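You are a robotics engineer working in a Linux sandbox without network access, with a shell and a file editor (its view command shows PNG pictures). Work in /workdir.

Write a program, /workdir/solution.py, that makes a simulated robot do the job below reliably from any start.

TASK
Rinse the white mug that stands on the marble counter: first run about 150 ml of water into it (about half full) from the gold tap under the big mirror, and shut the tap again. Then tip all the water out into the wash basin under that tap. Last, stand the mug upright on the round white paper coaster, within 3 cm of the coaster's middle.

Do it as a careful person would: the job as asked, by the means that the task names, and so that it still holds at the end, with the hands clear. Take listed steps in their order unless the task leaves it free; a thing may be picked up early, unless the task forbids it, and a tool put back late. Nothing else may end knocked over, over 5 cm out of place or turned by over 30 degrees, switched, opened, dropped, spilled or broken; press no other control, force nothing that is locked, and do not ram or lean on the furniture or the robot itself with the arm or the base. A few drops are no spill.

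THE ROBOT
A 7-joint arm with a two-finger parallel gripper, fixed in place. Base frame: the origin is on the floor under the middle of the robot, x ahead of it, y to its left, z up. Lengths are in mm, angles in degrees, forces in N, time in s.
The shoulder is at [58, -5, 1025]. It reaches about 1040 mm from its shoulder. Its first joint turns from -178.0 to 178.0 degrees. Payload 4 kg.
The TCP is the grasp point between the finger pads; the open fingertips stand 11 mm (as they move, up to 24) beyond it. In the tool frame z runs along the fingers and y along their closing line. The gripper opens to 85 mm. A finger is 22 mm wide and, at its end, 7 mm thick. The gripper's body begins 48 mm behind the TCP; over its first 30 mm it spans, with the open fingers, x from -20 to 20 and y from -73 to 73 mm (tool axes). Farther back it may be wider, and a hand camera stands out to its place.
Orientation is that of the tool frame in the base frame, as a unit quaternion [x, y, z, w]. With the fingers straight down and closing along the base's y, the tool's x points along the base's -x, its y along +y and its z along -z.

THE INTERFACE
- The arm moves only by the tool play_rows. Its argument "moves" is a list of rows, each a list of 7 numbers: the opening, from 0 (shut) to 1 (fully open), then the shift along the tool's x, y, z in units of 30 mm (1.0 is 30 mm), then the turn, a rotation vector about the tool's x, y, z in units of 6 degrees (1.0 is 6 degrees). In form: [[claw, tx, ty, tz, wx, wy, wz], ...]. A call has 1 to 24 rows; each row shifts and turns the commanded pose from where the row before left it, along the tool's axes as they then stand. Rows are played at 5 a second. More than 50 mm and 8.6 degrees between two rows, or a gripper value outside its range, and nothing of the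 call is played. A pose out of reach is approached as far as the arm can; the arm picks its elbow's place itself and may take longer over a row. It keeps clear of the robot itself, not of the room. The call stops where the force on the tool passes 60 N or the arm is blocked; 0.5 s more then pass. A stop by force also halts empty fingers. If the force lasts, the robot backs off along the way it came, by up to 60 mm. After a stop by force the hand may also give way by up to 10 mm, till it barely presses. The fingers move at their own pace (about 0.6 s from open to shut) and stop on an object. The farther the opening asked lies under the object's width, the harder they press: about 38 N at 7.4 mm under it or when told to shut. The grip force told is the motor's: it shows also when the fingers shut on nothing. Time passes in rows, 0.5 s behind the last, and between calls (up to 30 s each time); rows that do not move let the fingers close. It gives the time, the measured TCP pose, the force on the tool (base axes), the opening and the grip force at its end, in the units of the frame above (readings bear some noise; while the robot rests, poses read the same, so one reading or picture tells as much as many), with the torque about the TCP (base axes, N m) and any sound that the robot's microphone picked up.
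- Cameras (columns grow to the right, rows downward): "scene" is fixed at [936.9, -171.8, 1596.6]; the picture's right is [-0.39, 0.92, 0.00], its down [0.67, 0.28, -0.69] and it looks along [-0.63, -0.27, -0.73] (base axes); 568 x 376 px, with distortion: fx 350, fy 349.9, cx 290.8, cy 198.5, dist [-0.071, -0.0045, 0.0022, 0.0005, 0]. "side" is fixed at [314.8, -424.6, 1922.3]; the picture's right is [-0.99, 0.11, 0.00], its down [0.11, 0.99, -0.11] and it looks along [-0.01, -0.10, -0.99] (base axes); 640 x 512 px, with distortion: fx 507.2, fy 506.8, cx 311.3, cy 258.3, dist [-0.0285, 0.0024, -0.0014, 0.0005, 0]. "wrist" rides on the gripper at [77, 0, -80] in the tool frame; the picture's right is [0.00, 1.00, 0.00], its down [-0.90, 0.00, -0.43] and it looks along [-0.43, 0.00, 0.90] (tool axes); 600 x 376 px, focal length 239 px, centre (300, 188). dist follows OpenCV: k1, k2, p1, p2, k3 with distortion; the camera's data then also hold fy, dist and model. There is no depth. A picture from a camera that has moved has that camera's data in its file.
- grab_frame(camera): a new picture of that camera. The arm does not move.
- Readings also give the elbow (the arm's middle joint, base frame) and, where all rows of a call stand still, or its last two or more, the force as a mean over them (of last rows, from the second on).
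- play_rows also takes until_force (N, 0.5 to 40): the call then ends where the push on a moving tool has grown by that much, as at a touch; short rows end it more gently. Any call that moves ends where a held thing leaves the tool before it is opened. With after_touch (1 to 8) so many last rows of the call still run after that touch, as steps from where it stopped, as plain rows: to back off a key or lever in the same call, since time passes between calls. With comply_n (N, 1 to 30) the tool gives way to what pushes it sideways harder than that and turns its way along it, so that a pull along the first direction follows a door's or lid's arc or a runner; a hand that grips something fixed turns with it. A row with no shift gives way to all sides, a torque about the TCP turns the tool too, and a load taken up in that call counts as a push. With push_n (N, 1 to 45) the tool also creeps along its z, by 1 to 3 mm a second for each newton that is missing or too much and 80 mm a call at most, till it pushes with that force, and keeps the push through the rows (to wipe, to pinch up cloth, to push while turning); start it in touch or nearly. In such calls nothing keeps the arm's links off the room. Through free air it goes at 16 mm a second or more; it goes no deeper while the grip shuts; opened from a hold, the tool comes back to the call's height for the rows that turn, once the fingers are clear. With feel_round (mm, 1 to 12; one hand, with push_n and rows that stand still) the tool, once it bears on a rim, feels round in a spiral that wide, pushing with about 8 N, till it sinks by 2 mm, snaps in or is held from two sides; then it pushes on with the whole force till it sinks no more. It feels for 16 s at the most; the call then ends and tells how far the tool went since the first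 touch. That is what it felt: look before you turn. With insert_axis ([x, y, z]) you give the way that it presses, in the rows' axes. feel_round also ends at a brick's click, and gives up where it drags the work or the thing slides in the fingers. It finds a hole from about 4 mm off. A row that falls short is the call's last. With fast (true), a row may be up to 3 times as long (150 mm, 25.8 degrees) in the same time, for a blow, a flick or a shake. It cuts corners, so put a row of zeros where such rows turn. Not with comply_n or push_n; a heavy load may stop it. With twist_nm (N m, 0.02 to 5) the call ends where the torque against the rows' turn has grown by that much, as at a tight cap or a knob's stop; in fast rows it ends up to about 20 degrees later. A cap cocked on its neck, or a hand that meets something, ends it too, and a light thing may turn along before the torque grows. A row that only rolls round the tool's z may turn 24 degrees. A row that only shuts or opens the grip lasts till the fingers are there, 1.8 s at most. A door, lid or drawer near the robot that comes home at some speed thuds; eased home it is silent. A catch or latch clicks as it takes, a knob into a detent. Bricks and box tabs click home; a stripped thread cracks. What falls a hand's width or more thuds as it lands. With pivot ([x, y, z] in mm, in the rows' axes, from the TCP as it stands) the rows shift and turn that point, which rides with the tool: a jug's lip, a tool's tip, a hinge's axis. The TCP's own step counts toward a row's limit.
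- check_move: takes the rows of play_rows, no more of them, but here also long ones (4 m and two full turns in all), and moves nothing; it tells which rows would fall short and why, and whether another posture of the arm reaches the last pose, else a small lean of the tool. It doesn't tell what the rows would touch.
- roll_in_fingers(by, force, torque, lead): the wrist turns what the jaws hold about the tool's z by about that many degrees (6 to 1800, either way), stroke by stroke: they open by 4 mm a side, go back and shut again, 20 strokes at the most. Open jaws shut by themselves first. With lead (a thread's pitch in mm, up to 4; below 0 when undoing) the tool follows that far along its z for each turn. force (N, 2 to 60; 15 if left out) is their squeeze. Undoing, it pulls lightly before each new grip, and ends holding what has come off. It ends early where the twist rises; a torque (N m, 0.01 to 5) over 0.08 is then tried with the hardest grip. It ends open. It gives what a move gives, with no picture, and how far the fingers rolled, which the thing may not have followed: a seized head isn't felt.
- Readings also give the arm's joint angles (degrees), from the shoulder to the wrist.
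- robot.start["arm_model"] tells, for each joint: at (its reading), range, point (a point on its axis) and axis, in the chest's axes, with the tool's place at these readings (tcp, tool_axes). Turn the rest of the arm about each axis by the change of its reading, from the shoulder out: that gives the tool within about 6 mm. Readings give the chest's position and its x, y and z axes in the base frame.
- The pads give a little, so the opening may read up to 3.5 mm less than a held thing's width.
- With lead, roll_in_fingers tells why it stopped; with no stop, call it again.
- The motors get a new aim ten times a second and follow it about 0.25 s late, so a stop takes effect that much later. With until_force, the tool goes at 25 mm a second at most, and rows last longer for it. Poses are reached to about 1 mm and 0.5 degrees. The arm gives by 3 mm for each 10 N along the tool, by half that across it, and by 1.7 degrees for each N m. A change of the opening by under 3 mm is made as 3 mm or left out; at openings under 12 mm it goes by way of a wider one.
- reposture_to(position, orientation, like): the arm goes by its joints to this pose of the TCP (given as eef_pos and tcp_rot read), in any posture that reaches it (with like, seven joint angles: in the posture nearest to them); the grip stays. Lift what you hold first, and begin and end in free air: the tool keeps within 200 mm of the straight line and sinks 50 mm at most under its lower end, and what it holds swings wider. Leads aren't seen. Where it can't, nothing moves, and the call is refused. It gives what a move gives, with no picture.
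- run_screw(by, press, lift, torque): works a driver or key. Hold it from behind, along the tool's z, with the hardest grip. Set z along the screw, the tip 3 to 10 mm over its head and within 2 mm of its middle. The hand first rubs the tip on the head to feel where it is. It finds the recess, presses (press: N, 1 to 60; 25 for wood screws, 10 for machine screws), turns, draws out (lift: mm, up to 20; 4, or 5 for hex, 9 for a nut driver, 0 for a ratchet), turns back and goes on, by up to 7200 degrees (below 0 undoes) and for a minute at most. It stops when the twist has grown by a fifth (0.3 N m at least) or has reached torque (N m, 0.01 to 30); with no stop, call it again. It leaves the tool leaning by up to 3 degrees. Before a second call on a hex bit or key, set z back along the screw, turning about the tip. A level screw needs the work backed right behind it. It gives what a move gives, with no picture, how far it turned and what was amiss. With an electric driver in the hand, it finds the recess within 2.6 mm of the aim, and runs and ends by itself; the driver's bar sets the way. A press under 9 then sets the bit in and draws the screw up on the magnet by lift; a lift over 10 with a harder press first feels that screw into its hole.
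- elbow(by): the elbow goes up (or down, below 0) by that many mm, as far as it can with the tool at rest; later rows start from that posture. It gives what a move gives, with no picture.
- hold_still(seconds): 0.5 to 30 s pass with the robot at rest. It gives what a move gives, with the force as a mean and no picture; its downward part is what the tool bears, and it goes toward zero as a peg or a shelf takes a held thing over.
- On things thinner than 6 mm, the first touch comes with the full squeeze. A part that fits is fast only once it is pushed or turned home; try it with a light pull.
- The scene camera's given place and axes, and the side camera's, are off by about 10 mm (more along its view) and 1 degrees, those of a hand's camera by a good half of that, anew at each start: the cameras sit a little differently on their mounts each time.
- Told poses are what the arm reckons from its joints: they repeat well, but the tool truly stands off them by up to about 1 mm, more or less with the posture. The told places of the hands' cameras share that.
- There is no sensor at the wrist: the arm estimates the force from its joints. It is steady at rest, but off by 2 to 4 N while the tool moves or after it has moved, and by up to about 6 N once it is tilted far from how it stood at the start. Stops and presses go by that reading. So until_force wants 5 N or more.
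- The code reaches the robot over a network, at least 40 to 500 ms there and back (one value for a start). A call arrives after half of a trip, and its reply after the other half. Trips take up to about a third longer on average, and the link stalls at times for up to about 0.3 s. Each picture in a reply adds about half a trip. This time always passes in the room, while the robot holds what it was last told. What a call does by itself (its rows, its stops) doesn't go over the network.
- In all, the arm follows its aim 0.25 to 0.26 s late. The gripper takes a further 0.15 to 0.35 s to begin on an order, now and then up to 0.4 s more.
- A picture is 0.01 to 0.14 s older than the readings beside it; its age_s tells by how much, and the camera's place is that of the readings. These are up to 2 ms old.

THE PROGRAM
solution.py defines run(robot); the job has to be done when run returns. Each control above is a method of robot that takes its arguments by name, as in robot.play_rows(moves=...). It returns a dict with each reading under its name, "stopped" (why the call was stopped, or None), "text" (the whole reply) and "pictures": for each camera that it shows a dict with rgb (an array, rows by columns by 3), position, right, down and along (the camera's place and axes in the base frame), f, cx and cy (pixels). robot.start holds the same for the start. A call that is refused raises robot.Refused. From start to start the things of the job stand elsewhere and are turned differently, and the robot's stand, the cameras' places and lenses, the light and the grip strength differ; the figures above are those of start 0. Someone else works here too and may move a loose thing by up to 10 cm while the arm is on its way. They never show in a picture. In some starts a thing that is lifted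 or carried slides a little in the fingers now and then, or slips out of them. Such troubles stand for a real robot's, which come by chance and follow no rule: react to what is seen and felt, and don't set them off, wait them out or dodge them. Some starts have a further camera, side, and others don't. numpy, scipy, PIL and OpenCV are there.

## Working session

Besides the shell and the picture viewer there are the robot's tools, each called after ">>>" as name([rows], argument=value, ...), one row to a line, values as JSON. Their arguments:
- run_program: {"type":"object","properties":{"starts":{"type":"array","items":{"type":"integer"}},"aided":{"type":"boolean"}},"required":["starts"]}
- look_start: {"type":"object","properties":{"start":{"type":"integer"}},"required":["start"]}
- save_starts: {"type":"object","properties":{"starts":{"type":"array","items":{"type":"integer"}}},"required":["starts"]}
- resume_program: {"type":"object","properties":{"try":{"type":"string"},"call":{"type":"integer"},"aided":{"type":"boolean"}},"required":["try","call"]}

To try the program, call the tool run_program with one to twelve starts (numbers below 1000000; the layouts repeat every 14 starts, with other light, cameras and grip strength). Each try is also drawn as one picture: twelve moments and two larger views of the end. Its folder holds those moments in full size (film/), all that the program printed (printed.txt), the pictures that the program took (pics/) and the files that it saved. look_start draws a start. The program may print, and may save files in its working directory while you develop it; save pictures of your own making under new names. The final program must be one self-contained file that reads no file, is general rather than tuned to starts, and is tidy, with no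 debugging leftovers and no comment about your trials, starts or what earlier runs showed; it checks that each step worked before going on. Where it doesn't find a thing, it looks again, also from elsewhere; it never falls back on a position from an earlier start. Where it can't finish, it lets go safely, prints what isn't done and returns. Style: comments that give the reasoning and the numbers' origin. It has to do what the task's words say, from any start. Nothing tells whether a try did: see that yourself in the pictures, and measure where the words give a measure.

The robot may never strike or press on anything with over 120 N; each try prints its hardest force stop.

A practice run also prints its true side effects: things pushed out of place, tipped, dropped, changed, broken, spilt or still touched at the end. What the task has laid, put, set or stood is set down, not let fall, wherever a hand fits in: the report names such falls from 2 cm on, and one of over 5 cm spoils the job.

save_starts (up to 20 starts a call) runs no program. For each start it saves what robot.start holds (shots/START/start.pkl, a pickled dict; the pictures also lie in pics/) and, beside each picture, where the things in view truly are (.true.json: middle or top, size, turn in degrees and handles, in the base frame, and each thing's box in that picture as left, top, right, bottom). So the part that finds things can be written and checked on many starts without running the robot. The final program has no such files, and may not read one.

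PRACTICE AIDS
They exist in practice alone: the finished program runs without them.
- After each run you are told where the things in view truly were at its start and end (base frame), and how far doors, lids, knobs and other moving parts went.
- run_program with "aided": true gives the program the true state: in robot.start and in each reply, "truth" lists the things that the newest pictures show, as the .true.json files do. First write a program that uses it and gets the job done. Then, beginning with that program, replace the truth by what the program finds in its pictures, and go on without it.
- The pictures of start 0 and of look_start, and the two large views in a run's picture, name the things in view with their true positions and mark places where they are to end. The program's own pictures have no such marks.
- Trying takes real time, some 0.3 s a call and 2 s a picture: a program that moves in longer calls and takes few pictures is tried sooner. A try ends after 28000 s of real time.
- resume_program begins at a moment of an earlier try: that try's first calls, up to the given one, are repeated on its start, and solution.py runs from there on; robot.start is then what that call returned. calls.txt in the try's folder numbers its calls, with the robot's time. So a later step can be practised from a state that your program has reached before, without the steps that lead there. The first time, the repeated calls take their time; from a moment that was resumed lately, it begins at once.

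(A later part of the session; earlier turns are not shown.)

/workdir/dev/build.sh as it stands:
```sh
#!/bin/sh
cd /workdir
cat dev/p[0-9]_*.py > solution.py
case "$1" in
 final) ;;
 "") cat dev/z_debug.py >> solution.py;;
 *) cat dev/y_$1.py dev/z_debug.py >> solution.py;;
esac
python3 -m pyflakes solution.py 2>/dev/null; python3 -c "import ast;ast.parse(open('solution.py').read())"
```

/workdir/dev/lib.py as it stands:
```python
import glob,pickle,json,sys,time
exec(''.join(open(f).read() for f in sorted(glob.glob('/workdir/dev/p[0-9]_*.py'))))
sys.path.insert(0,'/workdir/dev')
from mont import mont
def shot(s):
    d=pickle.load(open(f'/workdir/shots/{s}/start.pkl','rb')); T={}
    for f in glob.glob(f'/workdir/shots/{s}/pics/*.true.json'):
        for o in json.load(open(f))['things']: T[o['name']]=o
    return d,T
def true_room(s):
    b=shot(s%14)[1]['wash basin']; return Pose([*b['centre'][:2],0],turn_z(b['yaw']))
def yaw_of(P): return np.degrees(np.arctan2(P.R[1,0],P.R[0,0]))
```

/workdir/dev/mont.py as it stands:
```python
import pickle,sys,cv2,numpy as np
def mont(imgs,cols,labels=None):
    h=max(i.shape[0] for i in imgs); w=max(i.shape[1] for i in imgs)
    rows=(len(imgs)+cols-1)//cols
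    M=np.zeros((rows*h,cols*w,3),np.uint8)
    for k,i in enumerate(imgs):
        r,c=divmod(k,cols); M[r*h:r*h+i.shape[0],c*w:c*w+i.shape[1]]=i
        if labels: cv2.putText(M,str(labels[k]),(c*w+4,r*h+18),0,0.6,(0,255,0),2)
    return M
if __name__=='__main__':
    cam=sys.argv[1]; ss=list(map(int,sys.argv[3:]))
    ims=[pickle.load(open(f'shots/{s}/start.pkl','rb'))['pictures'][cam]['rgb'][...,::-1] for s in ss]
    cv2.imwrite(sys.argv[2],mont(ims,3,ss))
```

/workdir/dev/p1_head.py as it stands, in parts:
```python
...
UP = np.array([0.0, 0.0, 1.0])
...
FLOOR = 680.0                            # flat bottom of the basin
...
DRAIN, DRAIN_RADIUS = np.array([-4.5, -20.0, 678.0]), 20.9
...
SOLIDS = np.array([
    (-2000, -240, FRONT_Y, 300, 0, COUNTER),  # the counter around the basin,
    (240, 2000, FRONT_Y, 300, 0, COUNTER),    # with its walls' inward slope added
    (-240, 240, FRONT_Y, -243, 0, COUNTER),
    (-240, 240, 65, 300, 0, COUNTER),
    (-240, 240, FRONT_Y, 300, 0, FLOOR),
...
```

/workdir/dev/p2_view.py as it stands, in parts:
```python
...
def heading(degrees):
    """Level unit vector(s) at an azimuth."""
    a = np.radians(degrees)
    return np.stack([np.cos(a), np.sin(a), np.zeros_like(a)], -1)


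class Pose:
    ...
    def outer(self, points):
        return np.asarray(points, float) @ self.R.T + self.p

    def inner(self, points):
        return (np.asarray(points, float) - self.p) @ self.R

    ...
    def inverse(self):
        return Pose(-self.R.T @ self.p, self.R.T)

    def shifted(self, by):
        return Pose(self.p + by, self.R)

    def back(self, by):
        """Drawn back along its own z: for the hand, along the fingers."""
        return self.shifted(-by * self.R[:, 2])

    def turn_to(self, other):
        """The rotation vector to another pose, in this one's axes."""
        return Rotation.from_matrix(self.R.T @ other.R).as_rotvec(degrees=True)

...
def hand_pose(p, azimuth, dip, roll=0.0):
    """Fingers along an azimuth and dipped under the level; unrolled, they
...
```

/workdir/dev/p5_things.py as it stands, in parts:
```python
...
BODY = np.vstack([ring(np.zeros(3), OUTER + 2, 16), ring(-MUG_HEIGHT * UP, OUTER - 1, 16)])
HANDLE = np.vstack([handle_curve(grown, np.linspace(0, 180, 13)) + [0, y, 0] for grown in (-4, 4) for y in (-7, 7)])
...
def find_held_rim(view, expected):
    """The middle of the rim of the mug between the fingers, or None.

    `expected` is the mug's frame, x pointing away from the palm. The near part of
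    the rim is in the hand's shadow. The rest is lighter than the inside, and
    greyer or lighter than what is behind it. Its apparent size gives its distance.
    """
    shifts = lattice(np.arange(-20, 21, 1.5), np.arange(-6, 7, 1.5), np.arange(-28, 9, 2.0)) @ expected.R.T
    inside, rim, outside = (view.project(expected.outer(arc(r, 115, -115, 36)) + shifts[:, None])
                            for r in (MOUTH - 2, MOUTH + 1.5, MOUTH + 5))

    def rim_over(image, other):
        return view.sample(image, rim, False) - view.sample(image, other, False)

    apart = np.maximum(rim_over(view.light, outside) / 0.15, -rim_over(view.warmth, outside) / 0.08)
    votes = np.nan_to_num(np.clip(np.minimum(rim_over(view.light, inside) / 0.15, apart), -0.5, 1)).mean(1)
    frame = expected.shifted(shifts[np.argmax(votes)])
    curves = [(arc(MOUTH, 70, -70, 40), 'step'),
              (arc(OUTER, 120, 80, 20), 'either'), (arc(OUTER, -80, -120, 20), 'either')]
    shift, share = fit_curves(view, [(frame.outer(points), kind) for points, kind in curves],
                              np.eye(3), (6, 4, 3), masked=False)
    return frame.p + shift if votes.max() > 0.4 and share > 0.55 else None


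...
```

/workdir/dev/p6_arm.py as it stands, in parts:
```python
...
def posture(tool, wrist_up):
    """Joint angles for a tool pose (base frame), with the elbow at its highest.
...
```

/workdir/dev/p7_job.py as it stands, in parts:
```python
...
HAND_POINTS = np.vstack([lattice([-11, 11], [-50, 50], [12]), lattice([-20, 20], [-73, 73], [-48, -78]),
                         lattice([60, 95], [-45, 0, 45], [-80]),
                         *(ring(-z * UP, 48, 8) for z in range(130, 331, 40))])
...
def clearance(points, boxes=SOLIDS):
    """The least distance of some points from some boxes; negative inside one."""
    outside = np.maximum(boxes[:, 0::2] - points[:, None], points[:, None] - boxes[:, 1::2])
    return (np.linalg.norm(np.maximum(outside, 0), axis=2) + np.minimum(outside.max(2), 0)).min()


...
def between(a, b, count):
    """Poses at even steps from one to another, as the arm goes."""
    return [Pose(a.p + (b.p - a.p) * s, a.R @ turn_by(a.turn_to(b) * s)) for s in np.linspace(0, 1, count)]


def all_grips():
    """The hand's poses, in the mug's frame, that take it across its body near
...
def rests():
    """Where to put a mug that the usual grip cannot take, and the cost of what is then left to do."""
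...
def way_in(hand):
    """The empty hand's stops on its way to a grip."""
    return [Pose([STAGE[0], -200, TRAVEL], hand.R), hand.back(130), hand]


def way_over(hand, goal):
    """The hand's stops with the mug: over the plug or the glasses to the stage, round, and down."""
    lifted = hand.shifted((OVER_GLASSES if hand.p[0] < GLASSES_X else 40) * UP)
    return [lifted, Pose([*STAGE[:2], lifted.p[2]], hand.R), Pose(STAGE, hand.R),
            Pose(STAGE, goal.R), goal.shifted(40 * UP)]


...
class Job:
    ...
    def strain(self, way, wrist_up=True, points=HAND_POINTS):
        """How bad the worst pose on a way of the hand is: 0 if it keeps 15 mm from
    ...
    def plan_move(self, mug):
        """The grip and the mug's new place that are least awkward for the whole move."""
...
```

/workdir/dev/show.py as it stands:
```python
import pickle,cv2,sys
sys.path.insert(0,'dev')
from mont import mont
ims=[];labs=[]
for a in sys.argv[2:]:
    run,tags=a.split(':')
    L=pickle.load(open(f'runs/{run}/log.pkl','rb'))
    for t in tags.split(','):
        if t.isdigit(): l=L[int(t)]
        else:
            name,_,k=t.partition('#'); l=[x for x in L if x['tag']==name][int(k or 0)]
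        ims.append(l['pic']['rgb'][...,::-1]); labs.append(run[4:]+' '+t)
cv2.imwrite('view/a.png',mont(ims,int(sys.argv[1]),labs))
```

```bash
cd /workdir; cat dev/z_debug.py dev/y_drop.py dev/t_plan.py dev/t_plan2.py dev/tr.sh
```

```text
# ======== development only ========
import pickle as _pk, traceback as _tb
np.set_printoptions(suppress=True); _LOG=[]; _SEEN={}; _JOB=[None]; _T=[0]
def _fmt(v):
    if isinstance(v,Pose): return '%s az%.0f'%(v.p.round(1),azimuth_of(v.R[:,2] if abs(v.R[2,2])<.999 else v.R[:,0]))
    if isinstance(v,tuple): return ' '.join(_fmt(x) for x in v)
    if isinstance(v,np.ndarray): return str(v.round(1))
    if isinstance(v,(float,np.floating)): return '%.3f'%v
    return '' if isinstance(v,View) else str(v)
_F=open('trace.txt','w')
def _p(*a): print('%.1f'%_T[0],*a,file=_F,flush=True)
def _true(room,tr):
    c,h=room.inner(tr['centre']),room.inner(tr['handles'][0]); yaw=tr['yaw']-azimuth_of(room.R[:,0])
    def RR(x): return Rotation.from_euler('ZYX',x,degrees=True).as_matrix()
    def res(x):
        R=RR(x); return np.r_[R@[53.5,0,7.7]-(h-c),np.degrees(np.arccos(np.clip(R[2,2],-1,1)))-tr['tilt'],wrap(x[0]-yaw)*1.5]
    R=RR(min((least_squares(res,[yaw,1,r0+1.]) for r0 in (0,60,120,180,-60,-120)),key=lambda f:f.cost).x); return Pose(c+R@[-19,0,47.5],R)
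def _cmp(r):
    M=_SEEN.get('m')
    if not M: return ''
    M=_true(_JOB[0].arm.room,M); ang=lambda a,b: np.degrees(np.arccos(np.clip(a@b,-1,1)))
    return 'ERR %s axis %.0f handle %.0f'%((r.outer([0,0,-47.5])-M.outer([0,0,-47.5])).round(1),ang(r.R[:,2],M.R[:,2]),ang(r.R[:,0],M.R[:,0]))
def _wrap(name):
    f=globals()[name]
    def g(*a,**k):
        r=f(*a,**k); _p('  ',name,'#%d'%(len(_LOG)-1),_fmt(r),'votes %.2f'%DEBUG[-1] if name=='find_body' else '',_cmp(r) if name=='find_body' and r else _cmp(a[1].turned(r[0])) if name=='find_handle' else ''); return r
    globals()[name]=g
for _n in ('rough_room','fit_room','find_mug','find_handle','find_coaster','find_coaster_under','find_body','find_held_rim','find_water','stream_contrast'): _wrap(_n)
def _wrapm(name):
    f=getattr(Job,name)
    def g(self,*a,**k):
        _p('>',name,_fmt(a[:1] if name in('stand_up','move_mug') else a[:2]))
        try: r=f(self,*a,**k)
        except Trouble as e: _p('!',name,e); raise
        if name in('see_held','take'): _p('   held-nominal (f,s,u)',(hand_pose(np.zeros(3),0,DIP).R@(self.held-RIM_IN_HAND)).round(1),'w',self.arm.width)
        if name in('catch_water','turn_knob'): _p('<',name,_fmt(r),'knob %.1f'%self.knob); print(name,_fmt(r),'knob %.1f'%self.knob)
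        if name=='plan_move': _p('   plan hand',_fmt(a[0]@r[0]),'dip %.0f'%-np.degrees(np.arcsin((a[0]@r[0]).R[2,2])),'rest z',r[1].R[:,2].round(1),'x',r[1].R[:,0].round(1))
        if name=='fill': print('water %.0f'%self.water)
        return r
    setattr(Job,name,g)
for _n in ('find_room','search_mug','search_coaster','take','set_down','park','turn_knob','fill','catch_water','tip_out','place','see_held','stand_up','plan_move','move_mug','turn_mug','inspect'): _wrapm(_n)
class _R:
    def __init__(s,r): s.r=r; s.start=r.start; s.Refused=r.Refused; s.last=r.start
    def __getattr__(s,n):
        def g(**k):
            try: r=getattr(s.r,n)(**k)
            except s.r.Refused as e: _p('REFUSED',n,e); raise
            _T[0]=r.get('t',_T[0]); A=_JOB[0].arm; room=A.room
            if n=='grab_frame':
                _LOG.append(dict(pic=r['pictures'][k['camera']],tag=str(len(_LOG)),cam=k['camera'],p=measured(A.reading).p,R=measured(A.reading).R,truth=r.get('truth'),t=_T[0]))
                for o in r.get('truth') or []:
                    if o['name']=='mug':
                        _SEEN['m']=o
                        a=o['yaw']-azimuth_of(room.R[:,0]); _p('   TRUE #%d mug'%(len(_LOG)-1),(room.inner(o['centre'])-19*heading(a)+47.5*UP).round(1),'h%.0f tilt'%wrap(a),o['tilt'],*(() if o['tilt']<8 else ('centre',room.inner(o['centre']).round(),'handle',room.inner(o['handles'][0]).round())))
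                    if o['name']=='paper coaster' and _SEEN.get('c')!=o['centre']: _SEEN['c']=o['centre']; _p('   TRUE coaster',room.inner(o['centre']).round(1))
                    if o['name']=='basin tap knob' and _SEEN.get('k')!=o['now']: _SEEN['k']=o['now']; _p('   TRUE knob',o['now'])
            else:
                P=room.inverse()@Pose(r['eef_pos'],Rotation.from_quat(r['tcp_rot']).as_matrix())
                _p(n[:5],len(k.get('moves',[])),_fmt(P),'F',r.get('mean force') or r['wrist_force'],'w',r['gripper_width'],r['finger_force'],'q',[round(x) for x in r['joint angles']],r['stopped'] or '',r.get('sound') or r.get('sounds') or '')
                
            return r
        return g
_init=Job.__init__
def _i(self,robot): _JOB[0]=self; _init(self,robot)
Job.__init__=_i
_run=run
def run(robot):
    try: _run(_R(robot))
    except Exception: _tb.print_exc()
    A=_JOB[0].arm
    _pk.dump(_LOG,open('log.pkl','wb')); _pk.dump((A.room.p,A.room.R,A.mount.p,A.mount.R),open('fit.pkl','wb')); print('t',_T[0])

# ======== drop practice ========
def run(robot):
    import random
    job=Job(robot); arm=job.arm; job.find_room()
    rnd=random.Random(int(robot.start['eef_pos'][0]*10+robot.start['joint angles'][3]*100))
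    for n in range(3):
        kind=KINDS[(n+rnd.randrange(len(KINDS)))%len(KINDS)] if False else rnd.choice(KINDS)
        print('DROP',kind); _p('DROP',kind)
        try:
            job.attempt(lambda:(job.search_mug(),job.take()),5)
            if kind=='edge':
                rim=np.array([rnd.uniform(-250,-170),rnd.uniform(-170,-110),940.]); job.carry(*job.way_to(rim),job.holding(rim))
            elif kind=='fill':
                beside = STREAM - 90 * heading(ALONG) + 822 * UP; job.bring(beside); job.carry(job.holding(beside,dip=22)); job.carry(job.holding(beside+rnd.choice((40,78))*heading(ALONG),dip=22))
            elif kind=='pour':
                job.bring(np.array([-60.0, -130.0, 850.0]))
                poses=[hand_pose(arm.pose.p, ALONG, dip, roll) for dip, roll in ((DIP, 0), (43, 60), (35, 105), (25, 132), (18, 155))]
                job.carry(*poses[1:rnd.choice((2,3,4,5))],turn=8)
            arm.grip(1.0); arm.rest(1.0); job.rim=job.held=job.handle=None
            job.attempt(lambda:(job.search_mug(),job.take()),4)
            print('recovered',arm.reading['t'])
        except Trouble as e:
            print('FAILED',e); break
    job.leave_safe()
KINDS=['edge','edge','fill','pour','pour']
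from lib import *
class R: 
    start=shot(0)[0]
print(len(all_grips()))
rng=np.random.default_rng(1)
def frames():
    k=rng.choice(['lying','lying','lying','down','up','tilt','counter'])
    x,y=rng.uniform(-165,165),rng.uniform(-175,0); a=rng.uniform(0,360)
    if k=='lying': return k,hand_pose([x,y,FLOOR+39],a,0,rng.choice([-115,115])).back(-47.5)
    if k=='counter': return k,hand_pose([rng.uniform(-600,-320),rng.uniform(-300,-40),COUNTER+39],a,0,rng.choice([-115,115])).back(-47.5)
    if k=='down': return k,Pose([x,y,FLOOR],turn_z(a)@turn_by([180,0,0]))
    if k=='up': return k,Pose([x,y,FLOOR+95],turn_z(a))
    b=rng.uniform(0,360); return k,hand_pose([*(DRAIN[:2]+33*heading(b)[:2]),737],b,-66,a).back(-47.5)
from collections import Counter
C=Counter()
for n in range(int(sys.argv[1])):
    s=n%14; job=Job(R); job.arm.room=true_room(s); k,m=frames(); t=time.time()
    try:
        g,r=job.plan_move(m); res='up%+.0f'%abs(wrap(azimuth_of(r.R[:,0])-340)) if r.R[2,2]>.9 else 'lay'
    except Trouble as e: res='NONE'; print(s,k,m.outer([0,0,-47.5]).round(),m.R[:,2].round(1))
    C[k,res]+=1; C['t']+=time.time()-t
print(sorted(C.items(),key=str))
from lib import *
class R: 
    start=shot(0)[0]
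def name(r): return 'up%+.0f'%wrap(azimuth_of(r.R[:,0])-340) if r.R[2,2]>.9 else 'lay%.0f%s'%(azimuth_of(r.R[:,2]),'+-'[int(r.R[1,0]<0)])
for s in range(14):
    job=Job(R); job.arm.room=true_room(s); out=[]
    for r,c in [list(rests())[i] for i in (8,9,13,14,18,19)]:
        if c<200: continue
        try: out.append(name(r)+'>'+name(job.plan_move(r)[1]))
        except Trouble: out.append(name(r)+'>NONE')
    d=[]
    for a in range(0,360,60):
        try: d.append(name(job.plan_move(Pose([*PARK[:2],FLOOR],turn_z(a)@turn_by([180,0,0])))[1])[:3])
        except Trouble: d.append('NONE')
    print(s,job.arm.room.inner(SHOULDER).round()[:2],' '.join(out),'|',*d)
#!/bin/sh
# tr.sh run from to : compact trace
awk -v a=$2 -v b=$3 '$1>=a && $1<=b' runs/$1/trace.txt | sed -E 's/F \[[^]]*\] //; s/ +/ /g; s/\. / /g' | cut -c1-${4:-150}
```

```bash
cd /workdir; dev/build.sh; wc -l solution.py
```

```text
1524 solution.py
```

>>> run_program(starts=[0,12,3,7], aided=true)

```text
start 0: the program ran to its end; ended at 218 s after 103 calls; force stops 0; side effects: none; picture: runs/016_start0/film.png
truly, at the start (base frame, mm): mug middle [517.0, -416.0, 867.0], turned 180.0 degrees; wash basin middle [171.0, -624.0, 601.0], turned 180.0 degrees; right coaster top [676.0, -440.0, 820.0], turned 164.0 degrees
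truly, at the end (base frame, mm): mug middle [663.0, -443.0, 868.0], turned -174.0 degrees; wash basin middle [171.0, -624.0, 601.0], turned 180.0 degrees; right coaster top [676.0, -440.0, 820.0], turned 164.0 degrees; paper coaster middle [676.0, -440.0, 820.0], turned 143.0 degrees; drinking glass middle [820.0, -373.0, 864.0], turned 180.0 degrees; polishing cloth middle [642.0, -771.0, 919.0], its own corners [[749.0, -863.0, 921.0], [534.0, -864.0, 921.0], [529.0, -859.0, 918.0], [771.0, -899.0, 918.0]], 54% lying open
truly, parts that move: bamboo box drawer slides from 0 (shut) to 150 (open) mm: 0 at the start, 0 to 0 on the way, 0 at the end; basin tap knob turns from 0 (shut) to 90 (open) degrees: 0 at the start, 0 to 18.8 on the way, 0.2 at the end; wash basin stopper turns from 0 (shut) to 90 (open) degrees: 90 at the start, 90 to 90 on the way, 90 at the end; top supply drawer slides from 0 (shut) to 360 (open) mm: 0 at the start, 0 to 0 on the way, 0 at the end; left cleaning cupboard door turns from 0 (shut) to 100 (open) degrees: 0 at the start, 0 to 0 on the way, 0 at the end
turn_knob True knob 19.5
catch_water 151.120 knob 19.5
turn_knob False knob 1.1
water 153
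The mug is rinsed and stands on the coaster.
t 218.2

start 12: the program ran to its end; ended at 300 s after 167 calls; force stops 0; side effects: none; picture: runs/016_start12/film.png
truly, at the start (base frame, mm): mug middle [413.0, 435.0, 867.0], turned -90.0 degrees; wash basin middle [624.0, 71.0, 601.0], turned -90.0 degrees; right coaster top [597.0, 583.0, 820.0], turned 21.0 degrees
truly, at the end (base frame, mm): mug middle [596.0, 567.0, 868.0], turned -100.0 degrees; wash basin middle [624.0, 71.0, 601.0], turned -90.0 degrees; right coaster top [597.0, 583.0, 820.0], turned 21.0 degrees; paper coaster middle [597.0, 583.0, 820.0], turned 0.0 degrees; drinking glass middle [488.0, 720.0, 864.0], turned -90.0 degrees; polishing cloth middle [771.0, 542.0, 919.0], its own corners [[862.0, 649.0, 921.0], [864.0, 434.0, 921.0], [859.0, 429.0, 918.0], [899.0, 671.0, 918.0]], 54% lying open; bamboo box drawer middle [752.0, 554.0, 853.0], slid to 0.0 (shut 0.0, open 150.0)
truly, parts that move: bamboo box drawer slides from 0 (shut) to 150 (open) mm: 0 at the start, 0 to 0 on the way, 0 at the end; basin tap knob turns from 0 (shut) to 90 (open) degrees: 0 at the start, 0 to 18.6 on the way, -0 at the end; wash basin stopper turns from 0 (shut) to 90 (open) degrees: 90 at the start, 90 to 90 on the way, 90 at the end
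turn_knob True knob 19.2
Trying again, as the mug was moved.
catch_water 151.099 knob 19.2
turn_knob False knob 1.4
water 142
The mug is rinsed and stands on the coaster.
t 299.6

start 3: the program ran to its end; ended at 210 s after 111 calls; force stops 0; side effects: none; picture: runs/016_start3/film.png
truly, at the start (base frame, mm): mug middle [643.0, -325.0, 867.0], turned 180.0 degrees; wash basin middle [271.0, -574.0, 601.0], turned 180.0 degrees; right coaster top [752.0, -493.0, 820.0], turned -22.0 degrees; hair slide middle [-298.0, -370.0, 840.0], turned 83.0 degrees
truly, at the end (base frame, mm): mug middle [738.0, -491.0, 868.0], turned 168.0 degrees; wash basin middle [271.0, -574.0, 601.0], turned 180.0 degrees; right coaster top [752.0, -493.0, 820.0], turned -22.0 degrees; paper coaster middle [752.0, -493.0, 820.0], turned -43.0 degrees; drinking glass middle [920.0, -334.0, 864.0], turned 180.0 degrees; polishing cloth middle [742.0, -721.0, 919.0], its own corners [[849.0, -813.0, 921.0], [634.0, -814.0, 921.0], [629.0, -810.0, 918.0], [871.0, -849.0, 918.0]], 54% lying open; bamboo box drawer middle [754.0, -702.0, 853.0], slid to 0.0 (shut 0.0, open 150.0)
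truly, parts that move: bamboo box drawer slides from 0 (shut) to 150 (open) mm: 0 at the start, 0 to 0 on the way, 0 at the end; basin tap knob turns from 0 (shut) to 90 (open) degrees: 0 at the start, 0 to 18.2 on the way, -0 at the end; wash basin stopper turns from 0 (shut) to 90 (open) degrees: 90 at the start, 90 to 90 on the way, 90 at the end; top supply drawer slides from 0 (shut) to 360 (open) mm: 0 at the start, 0 to 0 on the way, 0 at the end; top narrow drawer slides from 0 (shut) to 360 (open) mm: 0 at the start, 0 to 0 on the way, 0 at the end; right cleaning cupboard door turns from 0 (shut) to 100 (open) degrees: 0 at the start, 0 to 0 on the way, 0 at the end; left cleaning cupboard door turns from 0 (shut) to 100 (open) degrees: 0 at the start, 0 to 0 on the way, 0 at the end
turn_knob True knob 19.1
Trying again, as the mug was moved.
catch_water 149.436 knob 19.1
turn_knob False knob 1.1
water 146
The mug is rinsed and stands on the coaster.
t 210.2

start 7: the program ran to its end; ended at 221 s after 104 calls; force stops 0; side effects: none; picture: runs/016_start7/film.png
truly, at the start (base frame, mm): mug middle [840.0, -237.0, 867.0], turned 180.0 degrees; wash basin middle [321.0, -574.0, 601.0], turned 180.0 degrees; right coaster top [754.0, -412.0, 820.0], turned 166.0 degrees
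truly, at the end (base frame, mm): mug middle [738.0, -416.0, 868.0], turned -175.0 degrees; wash basin middle [321.0, -574.0, 601.0], turned 180.0 degrees; right coaster top [754.0, -412.0, 820.0], turned 166.0 degrees; paper coaster middle [754.0, -412.0, 820.0], turned 146.0 degrees
truly, parts that move: bamboo box drawer slides from 0 (shut) to 150 (open) mm: 0 at the start, 0 to 0 on the way, 0 at the end; basin tap knob turns from 0 (shut) to 90 (open) degrees: 0 at the start, 0 to 18.6 on the way, 0 at the end; wash basin stopper turns from 0 (shut) to 90 (open) degrees: 90 at the start, 90 to 90 on the way, 90 at the end; top supply drawer slides from 0 (shut) to 360 (open) mm: 0 at the start, 0 to 0 on the way, 0 at the end
turn_knob True knob 19.4
catch_water 146.857 knob 19.4
turn_knob False knob 1.2
water 145
The mug is rinsed and stands on the coaster.
t 220.4
```

View /workdir/runs/016_start12/film.png

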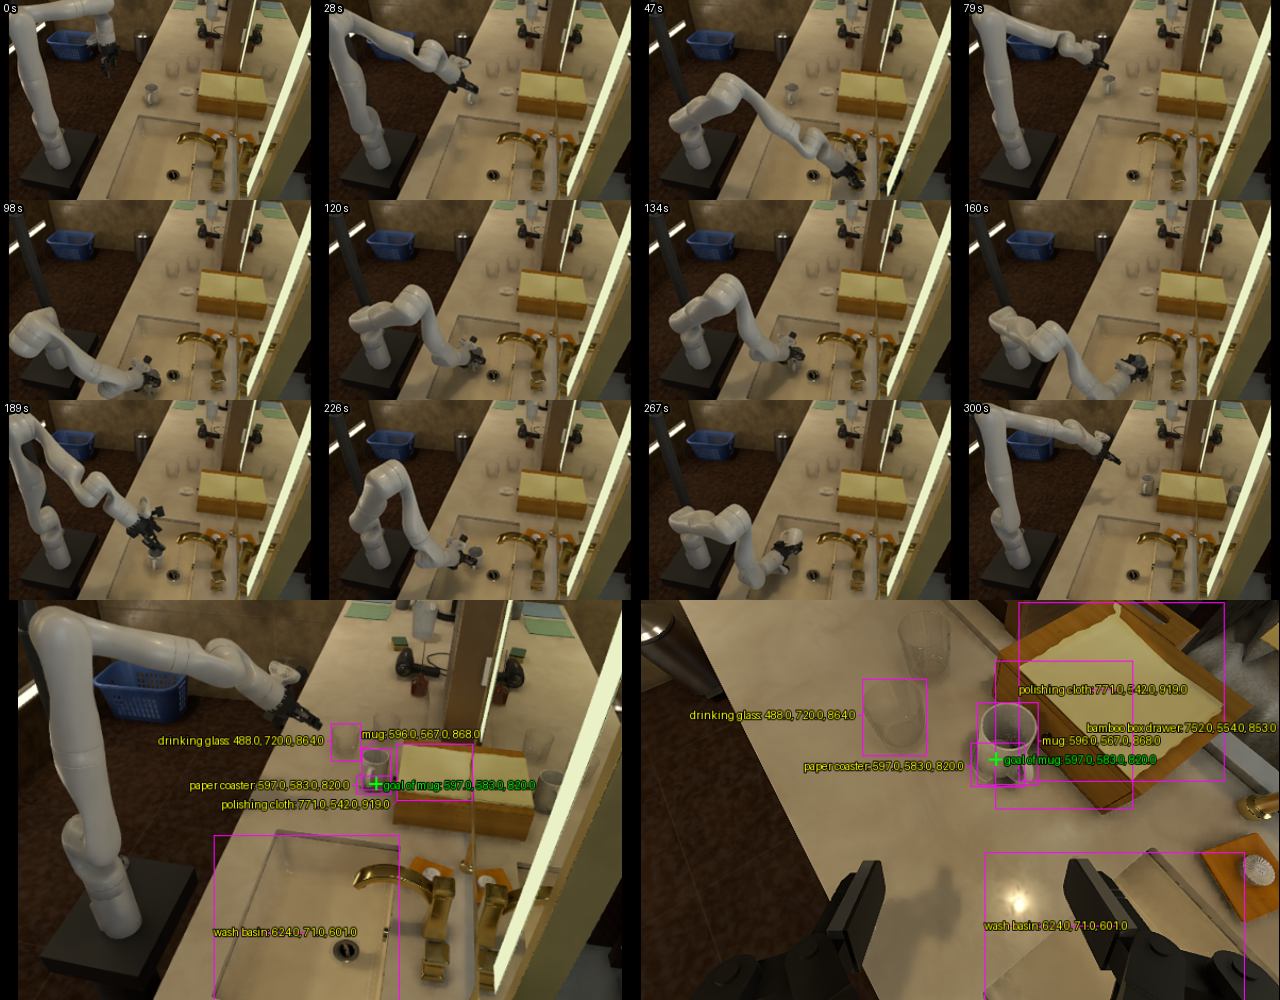

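```bash
cd /workdir; grep -E "held-nom|^[0-9.]+ [>!<]|find_water|find_coaster" runs/016_start12/trace.txt | cut -c1-130 | grep -v "> see_held"
```

```text
0.0 > find_room 
34.7 > fill 
34.7 > search_mug 
34.7 > turn_knob 20 1.000
34.7 > park 
65.8 < turn_knob True knob 19.2
65.8 > take 
65.8 > inspect 
75.3 ! take the mug was moved
75.3 ! fill the mug was moved
75.3 > fill 
75.3 > search_mug 
75.3 > take 
75.3 > inspect 
92.2    held-nominal (f,s,u) [-0.3  0.9  0.2] w 78.0
100.0    held-nominal (f,s,u) [  8.5  -0.5 -36.6] w 78.0
100.0 > park 
104.9 > set_down [ -55. -120.  775.] 160.000
106.1    held-nominal (f,s,u) [  9.   -0.6 -38.1] w 78.0
112.2    find_water #12 0.000  
112.2 > take 
112.2 > inspect 
123.9    held-nominal (f,s,u) [ 0.4 -0.2 -0. ] w 78.0
126.9    held-nominal (f,s,u) [  2.2  -0.7 -31.1] w 78.0
126.9 > park 
130.1 > set_down [ -55. -120.  775.] 160.000
131.2    held-nominal (f,s,u) [  3.2  -0.5 -33.1] w 78.0
137.2    find_water #18 0.000  
137.2 > take 
137.2 > inspect 
148.5    held-nominal (f,s,u) [ 0.2 -0.2 -0.3] w 77.3
151.5    held-nominal (f,s,u) [-0.1 -0.2 -3.7] w 77.3
151.5    find_water #23 0.000  
151.5 > catch_water [ 95.6 -28.8 822. ] 150.000
167.0 < catch_water 151.099 knob 19.2
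167.0 > park 
170.0 > set_down [ -55. -120.  775.] 160.000
171.2    held-nominal (f,s,u) [-0.  -0.4 -4. ] w 77.3
177.2    find_water #24 142.147  
177.2 > turn_knob -5 0.600
177.2 > park 
214.7 < turn_knob False knob 1.4
214.7 > search_coaster 
219.6    find_coaster #26 [-515.  -27.  820.]  
219.6 > tip_out 
219.6 > take 
219.6 > inspect 
234.1    held-nominal (f,s,u) [-0.  -0.2 -0.1] w 78.0
235.5    held-nominal (f,s,u) [  3.9  -0.2 -35.9] w 78.0
235.5 > park 
236.8 > set_down [ -55. -120.  775.] 160.000
238.0    held-nominal (f,s,u) [  3.9  -0.5 -35.8] w 78.0
244.3    find_water #32 153.123  
244.3 > take 
244.3 > inspect 
255.7    held-nominal (f,s,u) [-0.4 -0.4  0.6] w 77.3
257.1    held-nominal (f,s,u) [-1.  -0.5  1.1] w 77.3
275.3    held-nominal (f,s,u) [-0.8 -0.3  0.9] w 77.3
275.3    find_water #38 0.000  
275.3 > place 
275.3 > search_mug 
275.3 > search_coaster 
275.3 > take 
275.3    held-nominal (f,s,u) [-0.8 -0.3  0.9] w 77.3
279.5    held-nominal (f,s,u) [-0.8 -0.1  1. ] w 77.3
279.5    find_coaster #39 [-514.  -26.  820.]  
281.0    held-nominal (f,s,u) [-1.1  0.1  0.9] w 77.3
281.0    find_coaster #40 [-513.  -25.  820.]  
281.0 > set_down [-513.  -25.  915.] 145.000
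283.4    held-nominal (f,s,u) [-1.2 -0.2  1.4] w 77.3
293.8    find_coaster_under #42 [-509.4  -26.   820. ]  
```

```bash
cd /workdir; sh dev/tr.sh 016_start12 88 113; echo; sh dev/tr.sh 016_start12 120 131; echo;  sh dev/tr.sh 016_start12 231 239; python3 dev/show.py 3 016_start12:11,17,31
```

```text
88.3 play_ 1 [-461.8 -244.8 890.8] az161 w 77.7 22.7 q [20, 47, -51, 111, 123, 20, -92] 
90.7 elbow 0 [-461.9 -244.8 890.7] az161 w 77.7 23.1 q [31, 39, -31, 112, 161, 10, -138] 
92.2 play_ 5 [-462.8 -244.4 928 ] az161 w 78.0 22.9 q [32, 34, -29, 110, 158, 4, -137] 
92.2 held-nominal (f,s,u) [-0.3 0.9 0.2] w 78.0
93.1 elbow 0 [-462.7 -244.4 928 ] az161 w 78.0 23.2 q [32, 34, -29, 110, 158, 4, -137] 
98.4 play_ 24 [ 98 -112 795.7] az160 w 78.0 23.3 q [-54, 56, -35, 106, 153, -36, -56] 
100.0 play_ 5 [ 97.3 -29 797.6] az160 w 78.0 23.0 q [-44, 58, -30, 92, 151, -43, -61] 
100.0 > see_held 
100.0 TRUE #11 mug [ 85.7 -25.3 784.5] h5 tilt 2
100.0 find_held_rim #11 [ 86.8 -24.5 785 ] 
100.0 held-nominal (f,s,u) [ 8.5 -0.5 -36.6] w 78.0
100.0 > park 
102.0 elbow 0 [ 97.8 -28.4 797.9] az160 w 78.0 22.8 q [-28, 54, -3, 92, 126, -56, -43] 
104.9 play_ 12 [ -45.1 -124.5 822.8] az160 w 78.0 23.1 q [-23, 42, -13, 120, 107, -38, -29] 
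104.9 > set_down [ -55 -120 775.] 160.000
106.1 play_ 3 [ -44.9 -124.4 822.8] az160 w 78.0 23.1 q [-23, 42, -13, 120, 107, -38, -29] 
106.1 > see_held 
106.1 TRUE #12 mug [ -57.3 -120.6 809.5] h6 tilt 2
106.1 find_held_rim #12 [ -55.9 -119.8 808.7] 
106.1 held-nominal (f,s,u) [ 9 -0.6 -38.1] w 78.0
107.6 play_ 4 [ -44.8 -124.8 801.1] az160 w 78.0 22.9 q [-24, 46, -14, 120, 104, -36, -24] 
109.1 play_ 2 [ -45 -123.6 788.3] az160 w 78.0 22.4 q [-24, 48, -14, 120, 102, -35, -21] stopped in row 2: the force on the tool changed by as much as
110.3 play_ 1 [ -44.3 -124.6 788.9] az160 w 85.0 0.2 q [-24, 48, -14, 120, 102, -35, -21] 
112.2 play_ 7 [ 29.8 -151.9 866.4] az160 w 85.0 0.0 q [-30, 35, -6, 119, 120, -50, -35] 
112.2 find_water #12 0.000 
112.2 > take 
112.2 > inspect 

120.3 play_ 7 [ -52.1 -121.1 751 ] az161 w 85.0 0.1 q [-24, 54, -16, 118, 97, -33, -14] 
120.3 TRUE #16 mug [ -55.3 -120.6 774.5] h6 tilt 0
120.3 find_held_rim #16 [ -55 -119.8 775.3] 
122.4 play_ 1 [ -52.5 -120.9 751 ] az161 w 77.3 23.0 q [-24, 54, -16, 118, 97, -33, -14] 
123.9 play_ 5 [ -52.1 -122 785.9] az161 w 78.0 22.9 q [-23, 49, -15, 119, 102, -35, -22] 
123.9 held-nominal (f,s,u) [ 0.4 -0.2 -0 ] w 78.0
126.9 play_ 12 [ 98.7 -30.7 798.4] az160 w 78.0 22.9 q [-28, 53, -2, 92, 125, -57, -42] 
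126.9 > see_held 
126.9 TRUE #17 mug [ 93.7 -29.6 791.5] h6 tilt 0
126.9 find_held_rim #17 [ 94.1 -28.3 791.3] 
126.9 held-nominal (f,s,u) [ 2.2 -0.7 -31.1] w 78.0
126.9 > park 
130.1 play_ 12 [ -50.5 -123.4 816.7] az160 w 78.0 22.8 q [-22, 43, -13, 120, 105, -38, -27] 
130.1 > set_down [ -55 -120 775.] 160.000

232.6 play_ 1 [ -52.9 -121.1 751.1] az161 w 77.7 23.0 q [-20, 53, -10, 119, 95, -37, -13] 
234.1 play_ 5 [ -53.1 -121.1 786.1] az161 w 78.0 22.1 q [-19, 48, -10, 119, 100, -38, -21] 
234.1 held-nominal (f,s,u) [-0 -0.2 -0.1] w 78.0
235.5 play_ 4 [ -57.3 -130.9 826.2] az160 w 78.0 22.4 q [-19, 41, -9, 122, 103, -40, -27] 
235.5 > see_held 
235.5 TRUE #31 mug [ -63.3 -129.6 817.5] h6 tilt 0
235.5 find_held_rim #31 [ -63.7 -128.4 814.3] 
235.5 held-nominal (f,s,u) [ 3.9 -0.2 -35.9] w 78.0
235.5 > park 
236.8 play_ 3 [ -48.4 -122.5 822.2] az160 w 78.0 23.1 q [-19, 42, -8, 120, 105, -40, -28] 
236.8 > set_down [ -55 -120 775.] 160.000
238.0 play_ 3 [ -48.6 -122.4 822.1] az160 w 78.0 22.6 q [-19, 42, -8, 120, 105, -40, -28] 
238.0 > see_held 
238.0 TRUE #32 mug [ -54.3 -121.6 813.5] h6 tilt 0
238.0 find_held_rim #32 [ -54.9 -119.6 810.3] 
238.0 held-nominal (f,s,u) [ 3.9 -0.5 -35.8] w 78.0
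```

View /workdir/view/a.png

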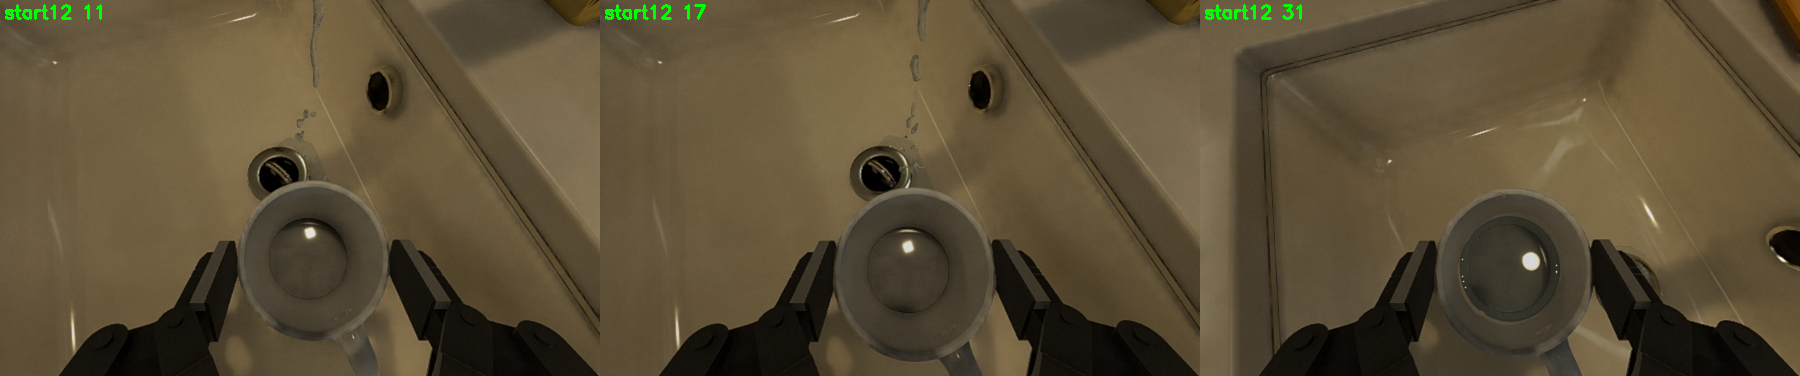

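```bash
cd /workdir; sed -i 's/np.arange(-28, 9, 2.0)/np.arange(-44, 9, 2.0)/' dev/p5_things.py
cat > dev/t_why.py <<'E'
from lib import *
class R: 
    start=shot(0)[0]
from collections import Counter
rng=np.random.default_rng(int(sys.argv[2]) if len(sys.argv)>2 else 1)
def frames():
    k=rng.choice(['lying','tilt','tilt'])
    x,y=rng.uniform(-60,90),rng.uniform(-70,10); a=rng.uniform(0,360)
    if k=='lying': return k,hand_pose([x,y,FLOOR+39],a,0,rng.choice([-115,115])).back(-47.5)
    b=rng.uniform(-20,120); return k,hand_pose([*(DRAIN[:2]+33*heading(b)[:2]),737],b,-66,a).back(-47.5)
def parts(job,way,points=HAND_POINTS):
    elbow, twist, bend, roll = np.array([posture(job.arm.room @ hand, False)[3:] for hand in way]).T
    roll = np.degrees(np.unwrap(np.radians(roll)))
    P=np.vstack([hand.outer(points) for hand in way])
    cl=[clearance(P,SOLIDS[i:i+1]) for i in range(len(SOLIDS))]
    return 'elb %.0f..%.0f tw %.0f bend %.0f..%.0f roll %.0f clear %.0f@%d'%(min(elbow),max(elbow),max(abs(twist)),min(bend),max(bend),max(abs(roll)),min(cl),np.argmin(cl))
C=Counter()
for n in range(int(sys.argv[1])):
    s=n%14; job=Job(R); job.arm.room=true_room(s); k,m=frames()
    try:
        g,r=job.plan_move(m); res='up' if r.R[2,2]>.9 else 'lay'
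    except Trouble as e:
        res='NONE'; print(s,k,m.outer([0,0,-47.5]).round(),m.R[:,2].round(1),'handle',m.R[:,0].round(1))
        out=[]
        for grip in all_grips():
            hand=m@grip
            if hand.R[2,2]>-0.45: continue
            top,near,_=way_in(hand); w=[*between(top, near, 4), hand.back(60), hand, hand.shifted(40 * UP)]
            out.append((job.strain(w,False),hand,w))
        out.sort(key=lambda o:o[0])
        for c,h,w in out[:2]: print('   %.0f'%c,h.R[:,2].round(1),parts(job,w),'|',parts(job,w[-3:-1]))
    C[k,res]+=1
print(sorted(C.items(),key=str))
E
cd dev; python3 t_why.py 42
```

```text
1 tilt [ 14.   8. 737.] [0.2 0.3 0.9] handle [ 0.9  0.3 -0.3]
   18 [-0.1  0.6 -0.8] elb 118..131 tw 133 bend 21..49 roll 148 clear 13@6 | elb 118..123 tw 133 bend 24..25 roll 44 clear 31@3
   129 [ 0.5  0.3 -0.8] elb 105..116 tw 77 bend 31..71 roll 120 clear -1@3 | elb 105..108 tw 77 bend 31..34 roll 120 clear -1@3
6 tilt [ 16.   6. 737.] [0.2 0.3 0.9] handle [-0.7 -0.6  0.4]
   120 [ 0.4  0.3 -0.8] elb 58..69 tw 41 bend 57..89 roll 95 clear -0@6 | elb 58..59 tw 41 bend 57..62 roll 95 clear 0@6
   122 [ 0.3  0.5 -0.8] elb 76..87 tw 50 bend 35..72 roll 97 clear -0@6 | elb 76..80 tw 50 bend 35..39 roll 97 clear -0@6
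5 lying [ 65. -65. 719.] [ 0.5 -0.9  0. ] handle [ 0.8  0.4 -0.4]
   77 [ 0.5  0.3 -0.8] elb 62..81 tw 49 bend 49..96 roll 36 clear 5@4 | elb 81..81 tw 49 bend 49..54 roll 36 clear 5@4
   77 [ 0.5  0.3 -0.8] elb 62..71 tw 45 bend 54..96 roll 30 clear 5@4 | elb 70..70 tw 45 bend 54..59 roll 30 clear 5@4
8 tilt [  0.  13. 737.] [0.1 0.4 0.9] handle [ 0.8  0.6 -0.3]
   42 [ 0.3  0.5 -0.8] elb 119..130 tw 132 bend 18..58 roll 128 clear 11@6 | elb 119..124 tw 132 bend 20..22 roll 41 clear 15@3
   74 [ 0.5  0.4 -0.8] elb 112..122 tw 93 bend 31..71 roll 105 clear 6@3 | elb 112..115 tw 93 bend 31..33 roll 60 clear 6@3
9 tilt [ -6.  13. 737.] [-0.   0.4  0.9] handle [-0.8  0.6 -0.3]
   33 [ 0.1  0.5 -0.8] elb 75..89 tw 51 bend 29..64 roll 116 clear 11@6 | elb 75..81 tw 51 bend 29..31 roll 104 clear 24@6
   73 [-0.5  0.4 -0.8] elb 79..101 tw 67 bend 27..42 roll 153 clear 6@3 | elb 79..86 tw 67 bend 27..29 roll 100 clear 6@3
13 tilt [ -9.  13. 737.] [-0.1  0.4  0.9] handle [-0.6  0.7 -0.3]
   0 [ 0.3  0.5 -0.8] elb 82..93 tw 60 bend 39..75 roll 103 clear 15@6 | elb 82..85 tw 60 bend 39..42 roll 88 clear 16@3
   36 [ 0.1  0.5 -0.8] elb 92..104 tw 73 bend 21..60 roll 117 clear 11@6 | elb 92..98 tw 73 bend 21..23 roll 90 clear 27@6
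2 tilt [ -2.  13. 737.] [0.  0.4 0.9] handle [-1.  -0.2  0.1]
   91 [-0.6  0.4 -0.7] elb 89..110 tw 83 bend 32..40 roll 142 clear 4@3 | elb 89..95 tw 83 bend 32..35 roll 81 clear 4@3
   159 [-0.6  0.4 -0.7] elb 89..110 tw 83 bend 32..40 roll 101 clear -5@6 | elb 89..95 tw 83 bend 32..35 roll 101 clear -5@6
9 lying [ 44. -28. 719.] [-0.4  0.9  0. ] handle [ 0.8  0.3 -0.4]
   30 [ 0.1  0.6 -0.8] elb 93..116 tw 124 bend 19..54 roll 116 clear 12@4 | elb 102..109 tw 124 bend 22..22 roll 116 clear 12@4
   77 [ 0.5  0.2 -0.8] elb 46..58 tw 39 bend 65..107 roll 160 clear 5@4 | elb 55..57 tw 39 bend 65..71 roll 151 clear 5@4
[((np.str_('lying'), 'NONE'), 2), ((np.str_('lying'), 'lay'), 4), ((np.str_('lying'), 'up'), 5), ((np.str_('tilt'), 'NONE'), 6), ((np.str_('tilt'), 'up'), 25)]
```

```bash
cd /workdir/dev; python3 - <<'E'
s=open('t_why.py').read()
s=s.replace("""        for c,h,w in out[:2]: print('   %.0f'%c,h.R[:,2].round(1),parts(job,w),'|',parts(job,w[-3:-1]))""","""        for c,h,w in out[:1]:
            print('   %.0f'%c,h.R[:,2].round(1),parts(job,w))
            grip=m.inverse()@h; points = np.vstack([HAND_POINTS, grip.inner(BODY), grip.inner(HANDLE[::4])]); o2=[]
            for rest,cost in rests():
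                goal=rest@grip
                if goal.R[2,2]>-.45: continue
                _, aside, before, after, above = way_over(h, goal); w1=[aside, *between(before, after, 9), above]
                o2.append((max(job.strain(w1,False,points),job.strain([goal,goal.back(110)],False)),cost,np.linalg.norm(h.turn_to(goal)),parts(job,w1,points),parts(job,[goal,goal.back(110)])))
            for o in sorted(o2)[:2]: print('      %.0f c%d turn %.0f %s | %s'%o)""")
open('t_why.py','w').write(s)
E
python3 t_why.py 42
```

```text
1 tilt [ 14.   8. 737.] [0.2 0.3 0.9] handle [ 0.9  0.3 -0.3]
   18 [-0.1  0.6 -0.8] elb 118..131 tw 133 bend 21..49 roll 148 clear 13@6
      363 c150 turn 108 elb 81..148 tw 154 bend 22..90 roll 44 clear -17@2 | elb 63..80 tw 37 bend 82..98 roll 29 clear 36@4
      378 c410 turn 118 elb 115..148 tw 154 bend 12..51 roll 161 clear -17@2 | elb 115..118 tw 67 bend 36..47 roll 170 clear 24@4
6 tilt [ 16.   6. 737.] [0.2 0.3 0.9] handle [-0.7 -0.6  0.4]
   120 [ 0.4  0.3 -0.8] elb 58..69 tw 41 bend 57..89 roll 95 clear -0@6
      28 c400 turn 70 elb 79..91 tw 57 bend 44..64 roll 113 clear 31@2 | elb 90..91 tw 60 bend 45..54 roll 18 clear 12@4
      111 c400 turn 76 elb 79..106 tw 83 bend 32..64 roll 113 clear 17@2 | elb 106..111 tw 90 bend 33..38 roll 10 clear 1@2
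5 lying [ 65. -65. 719.] [ 0.5 -0.9  0. ] handle [ 0.8  0.4 -0.4]
   77 [ 0.5  0.3 -0.8] elb 62..81 tw 49 bend 49..96 roll 36 clear 5@4
      212 c300 turn 63 elb 72..117 tw 138 bend 19..71 roll 70 clear 5@2 | elb 117..127 tw 146 bend 21..25 roll 79 clear -9@2
      321 c300 turn 83 elb 72..118 tw 171 bend 2..71 roll 94 clear 7@2 | elb 117..129 tw 173 bend 19..24 roll 95 clear -9@2
8 tilt [  0.  13. 737.] [0.1 0.4 0.9] handle [ 0.8  0.6 -0.3]
   42 [ 0.3  0.5 -0.8] elb 119..130 tw 132 bend 18..58 roll 128 clear 11@6
      199 c250 turn 112 elb 73..146 tw 136 bend 23..92 roll 120 clear -5@2 | elb 51..72 tw 17 bend 84..104 roll 113 clear 1@4
      256 c250 turn 98 elb 65..146 tw 136 bend 23..99 roll 124 clear -12@6 | elb 36..63 tw 8 bend 91..114 roll 120 clear 1@4
9 tilt [ -6.  13. 737.] [-0.   0.4  0.9] handle [-0.8  0.6 -0.3]
   33 [ 0.1  0.5 -0.8] elb 75..89 tw 51 bend 29..64 roll 116 clear 11@6
      183 c300 turn 89 elb 74..99 tw 65 bend 31..65 roll 133 clear -8@2 | elb 72..75 tw 41 bend 55..66 roll 135 clear 24@4
      183 c300 turn 102 elb 83..99 tw 65 bend 31..48 roll 131 clear -8@2 | elb 91..93 tw 58 bend 39..48 roll 136 clear 24@4
13 tilt [ -9.  13. 737.] [-0.1  0.4  0.9] handle [-0.6  0.7 -0.3]
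   0 [ 0.3  0.5 -0.8] elb 82..93 tw 60 bend 39..75 roll 103 clear 15@6
      187 c300 turn 87 elb 87..104 tw 63 bend 42..61 roll 142 clear -8@2 | elb 84..88 tw 43 bend 51..63 roll 145 clear 24@4
      187 c300 turn 99 elb 94..104 tw 63 bend 40..48 roll 143 clear -8@2 | elb 102..103 tw 63 bend 38..47 roll 149 clear 24@4
2 tilt [ -2.  13. 737.] [0.  0.4 0.9] handle [-1.  -0.2  0.1]
   91 [-0.6  0.4 -0.7] elb 89..110 tw 83 bend 32..40 roll 142 clear 4@3
      161 c150 turn 63 elb 85..119 tw 120 bend 27..69 roll 73 clear -5@2 | elb 81..84 tw 66 bend 65..74 roll 38 clear 36@4
      161 c460 turn 95 elb 43..119 tw 120 bend 27..100 roll 143 clear -5@2 | elb 23..48 tw 21 bend 85..107 roll 136 clear 24@4
9 lying [ 44. -28. 719.] [-0.4  0.9  0. ] handle [ 0.8  0.3 -0.4]
   30 [ 0.1  0.6 -0.8] elb 93..116 tw 124 bend 19..54 roll 116 clear 12@4
      213 c250 turn 91 elb 15..106 tw 99 bend 27..116 roll 106 clear 17@2 | elb 0..26 tw 27 bend 99..120 roll 105 clear 12@4
      286 c250 turn 111 elb 0..106 tw 99 bend 27..130 roll 113 clear 17@2 | elb 0..0 tw 19 bend 119..126 roll 114 clear 12@4
[((np.str_('lying'), 'NONE'), 2), ((np.str_('lying'), 'lay'), 4), ((np.str_('lying'), 'up'), 5), ((np.str_('tilt'), 'NONE'), 6), ((np.str_('tilt'), 'up'), 25)]
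```

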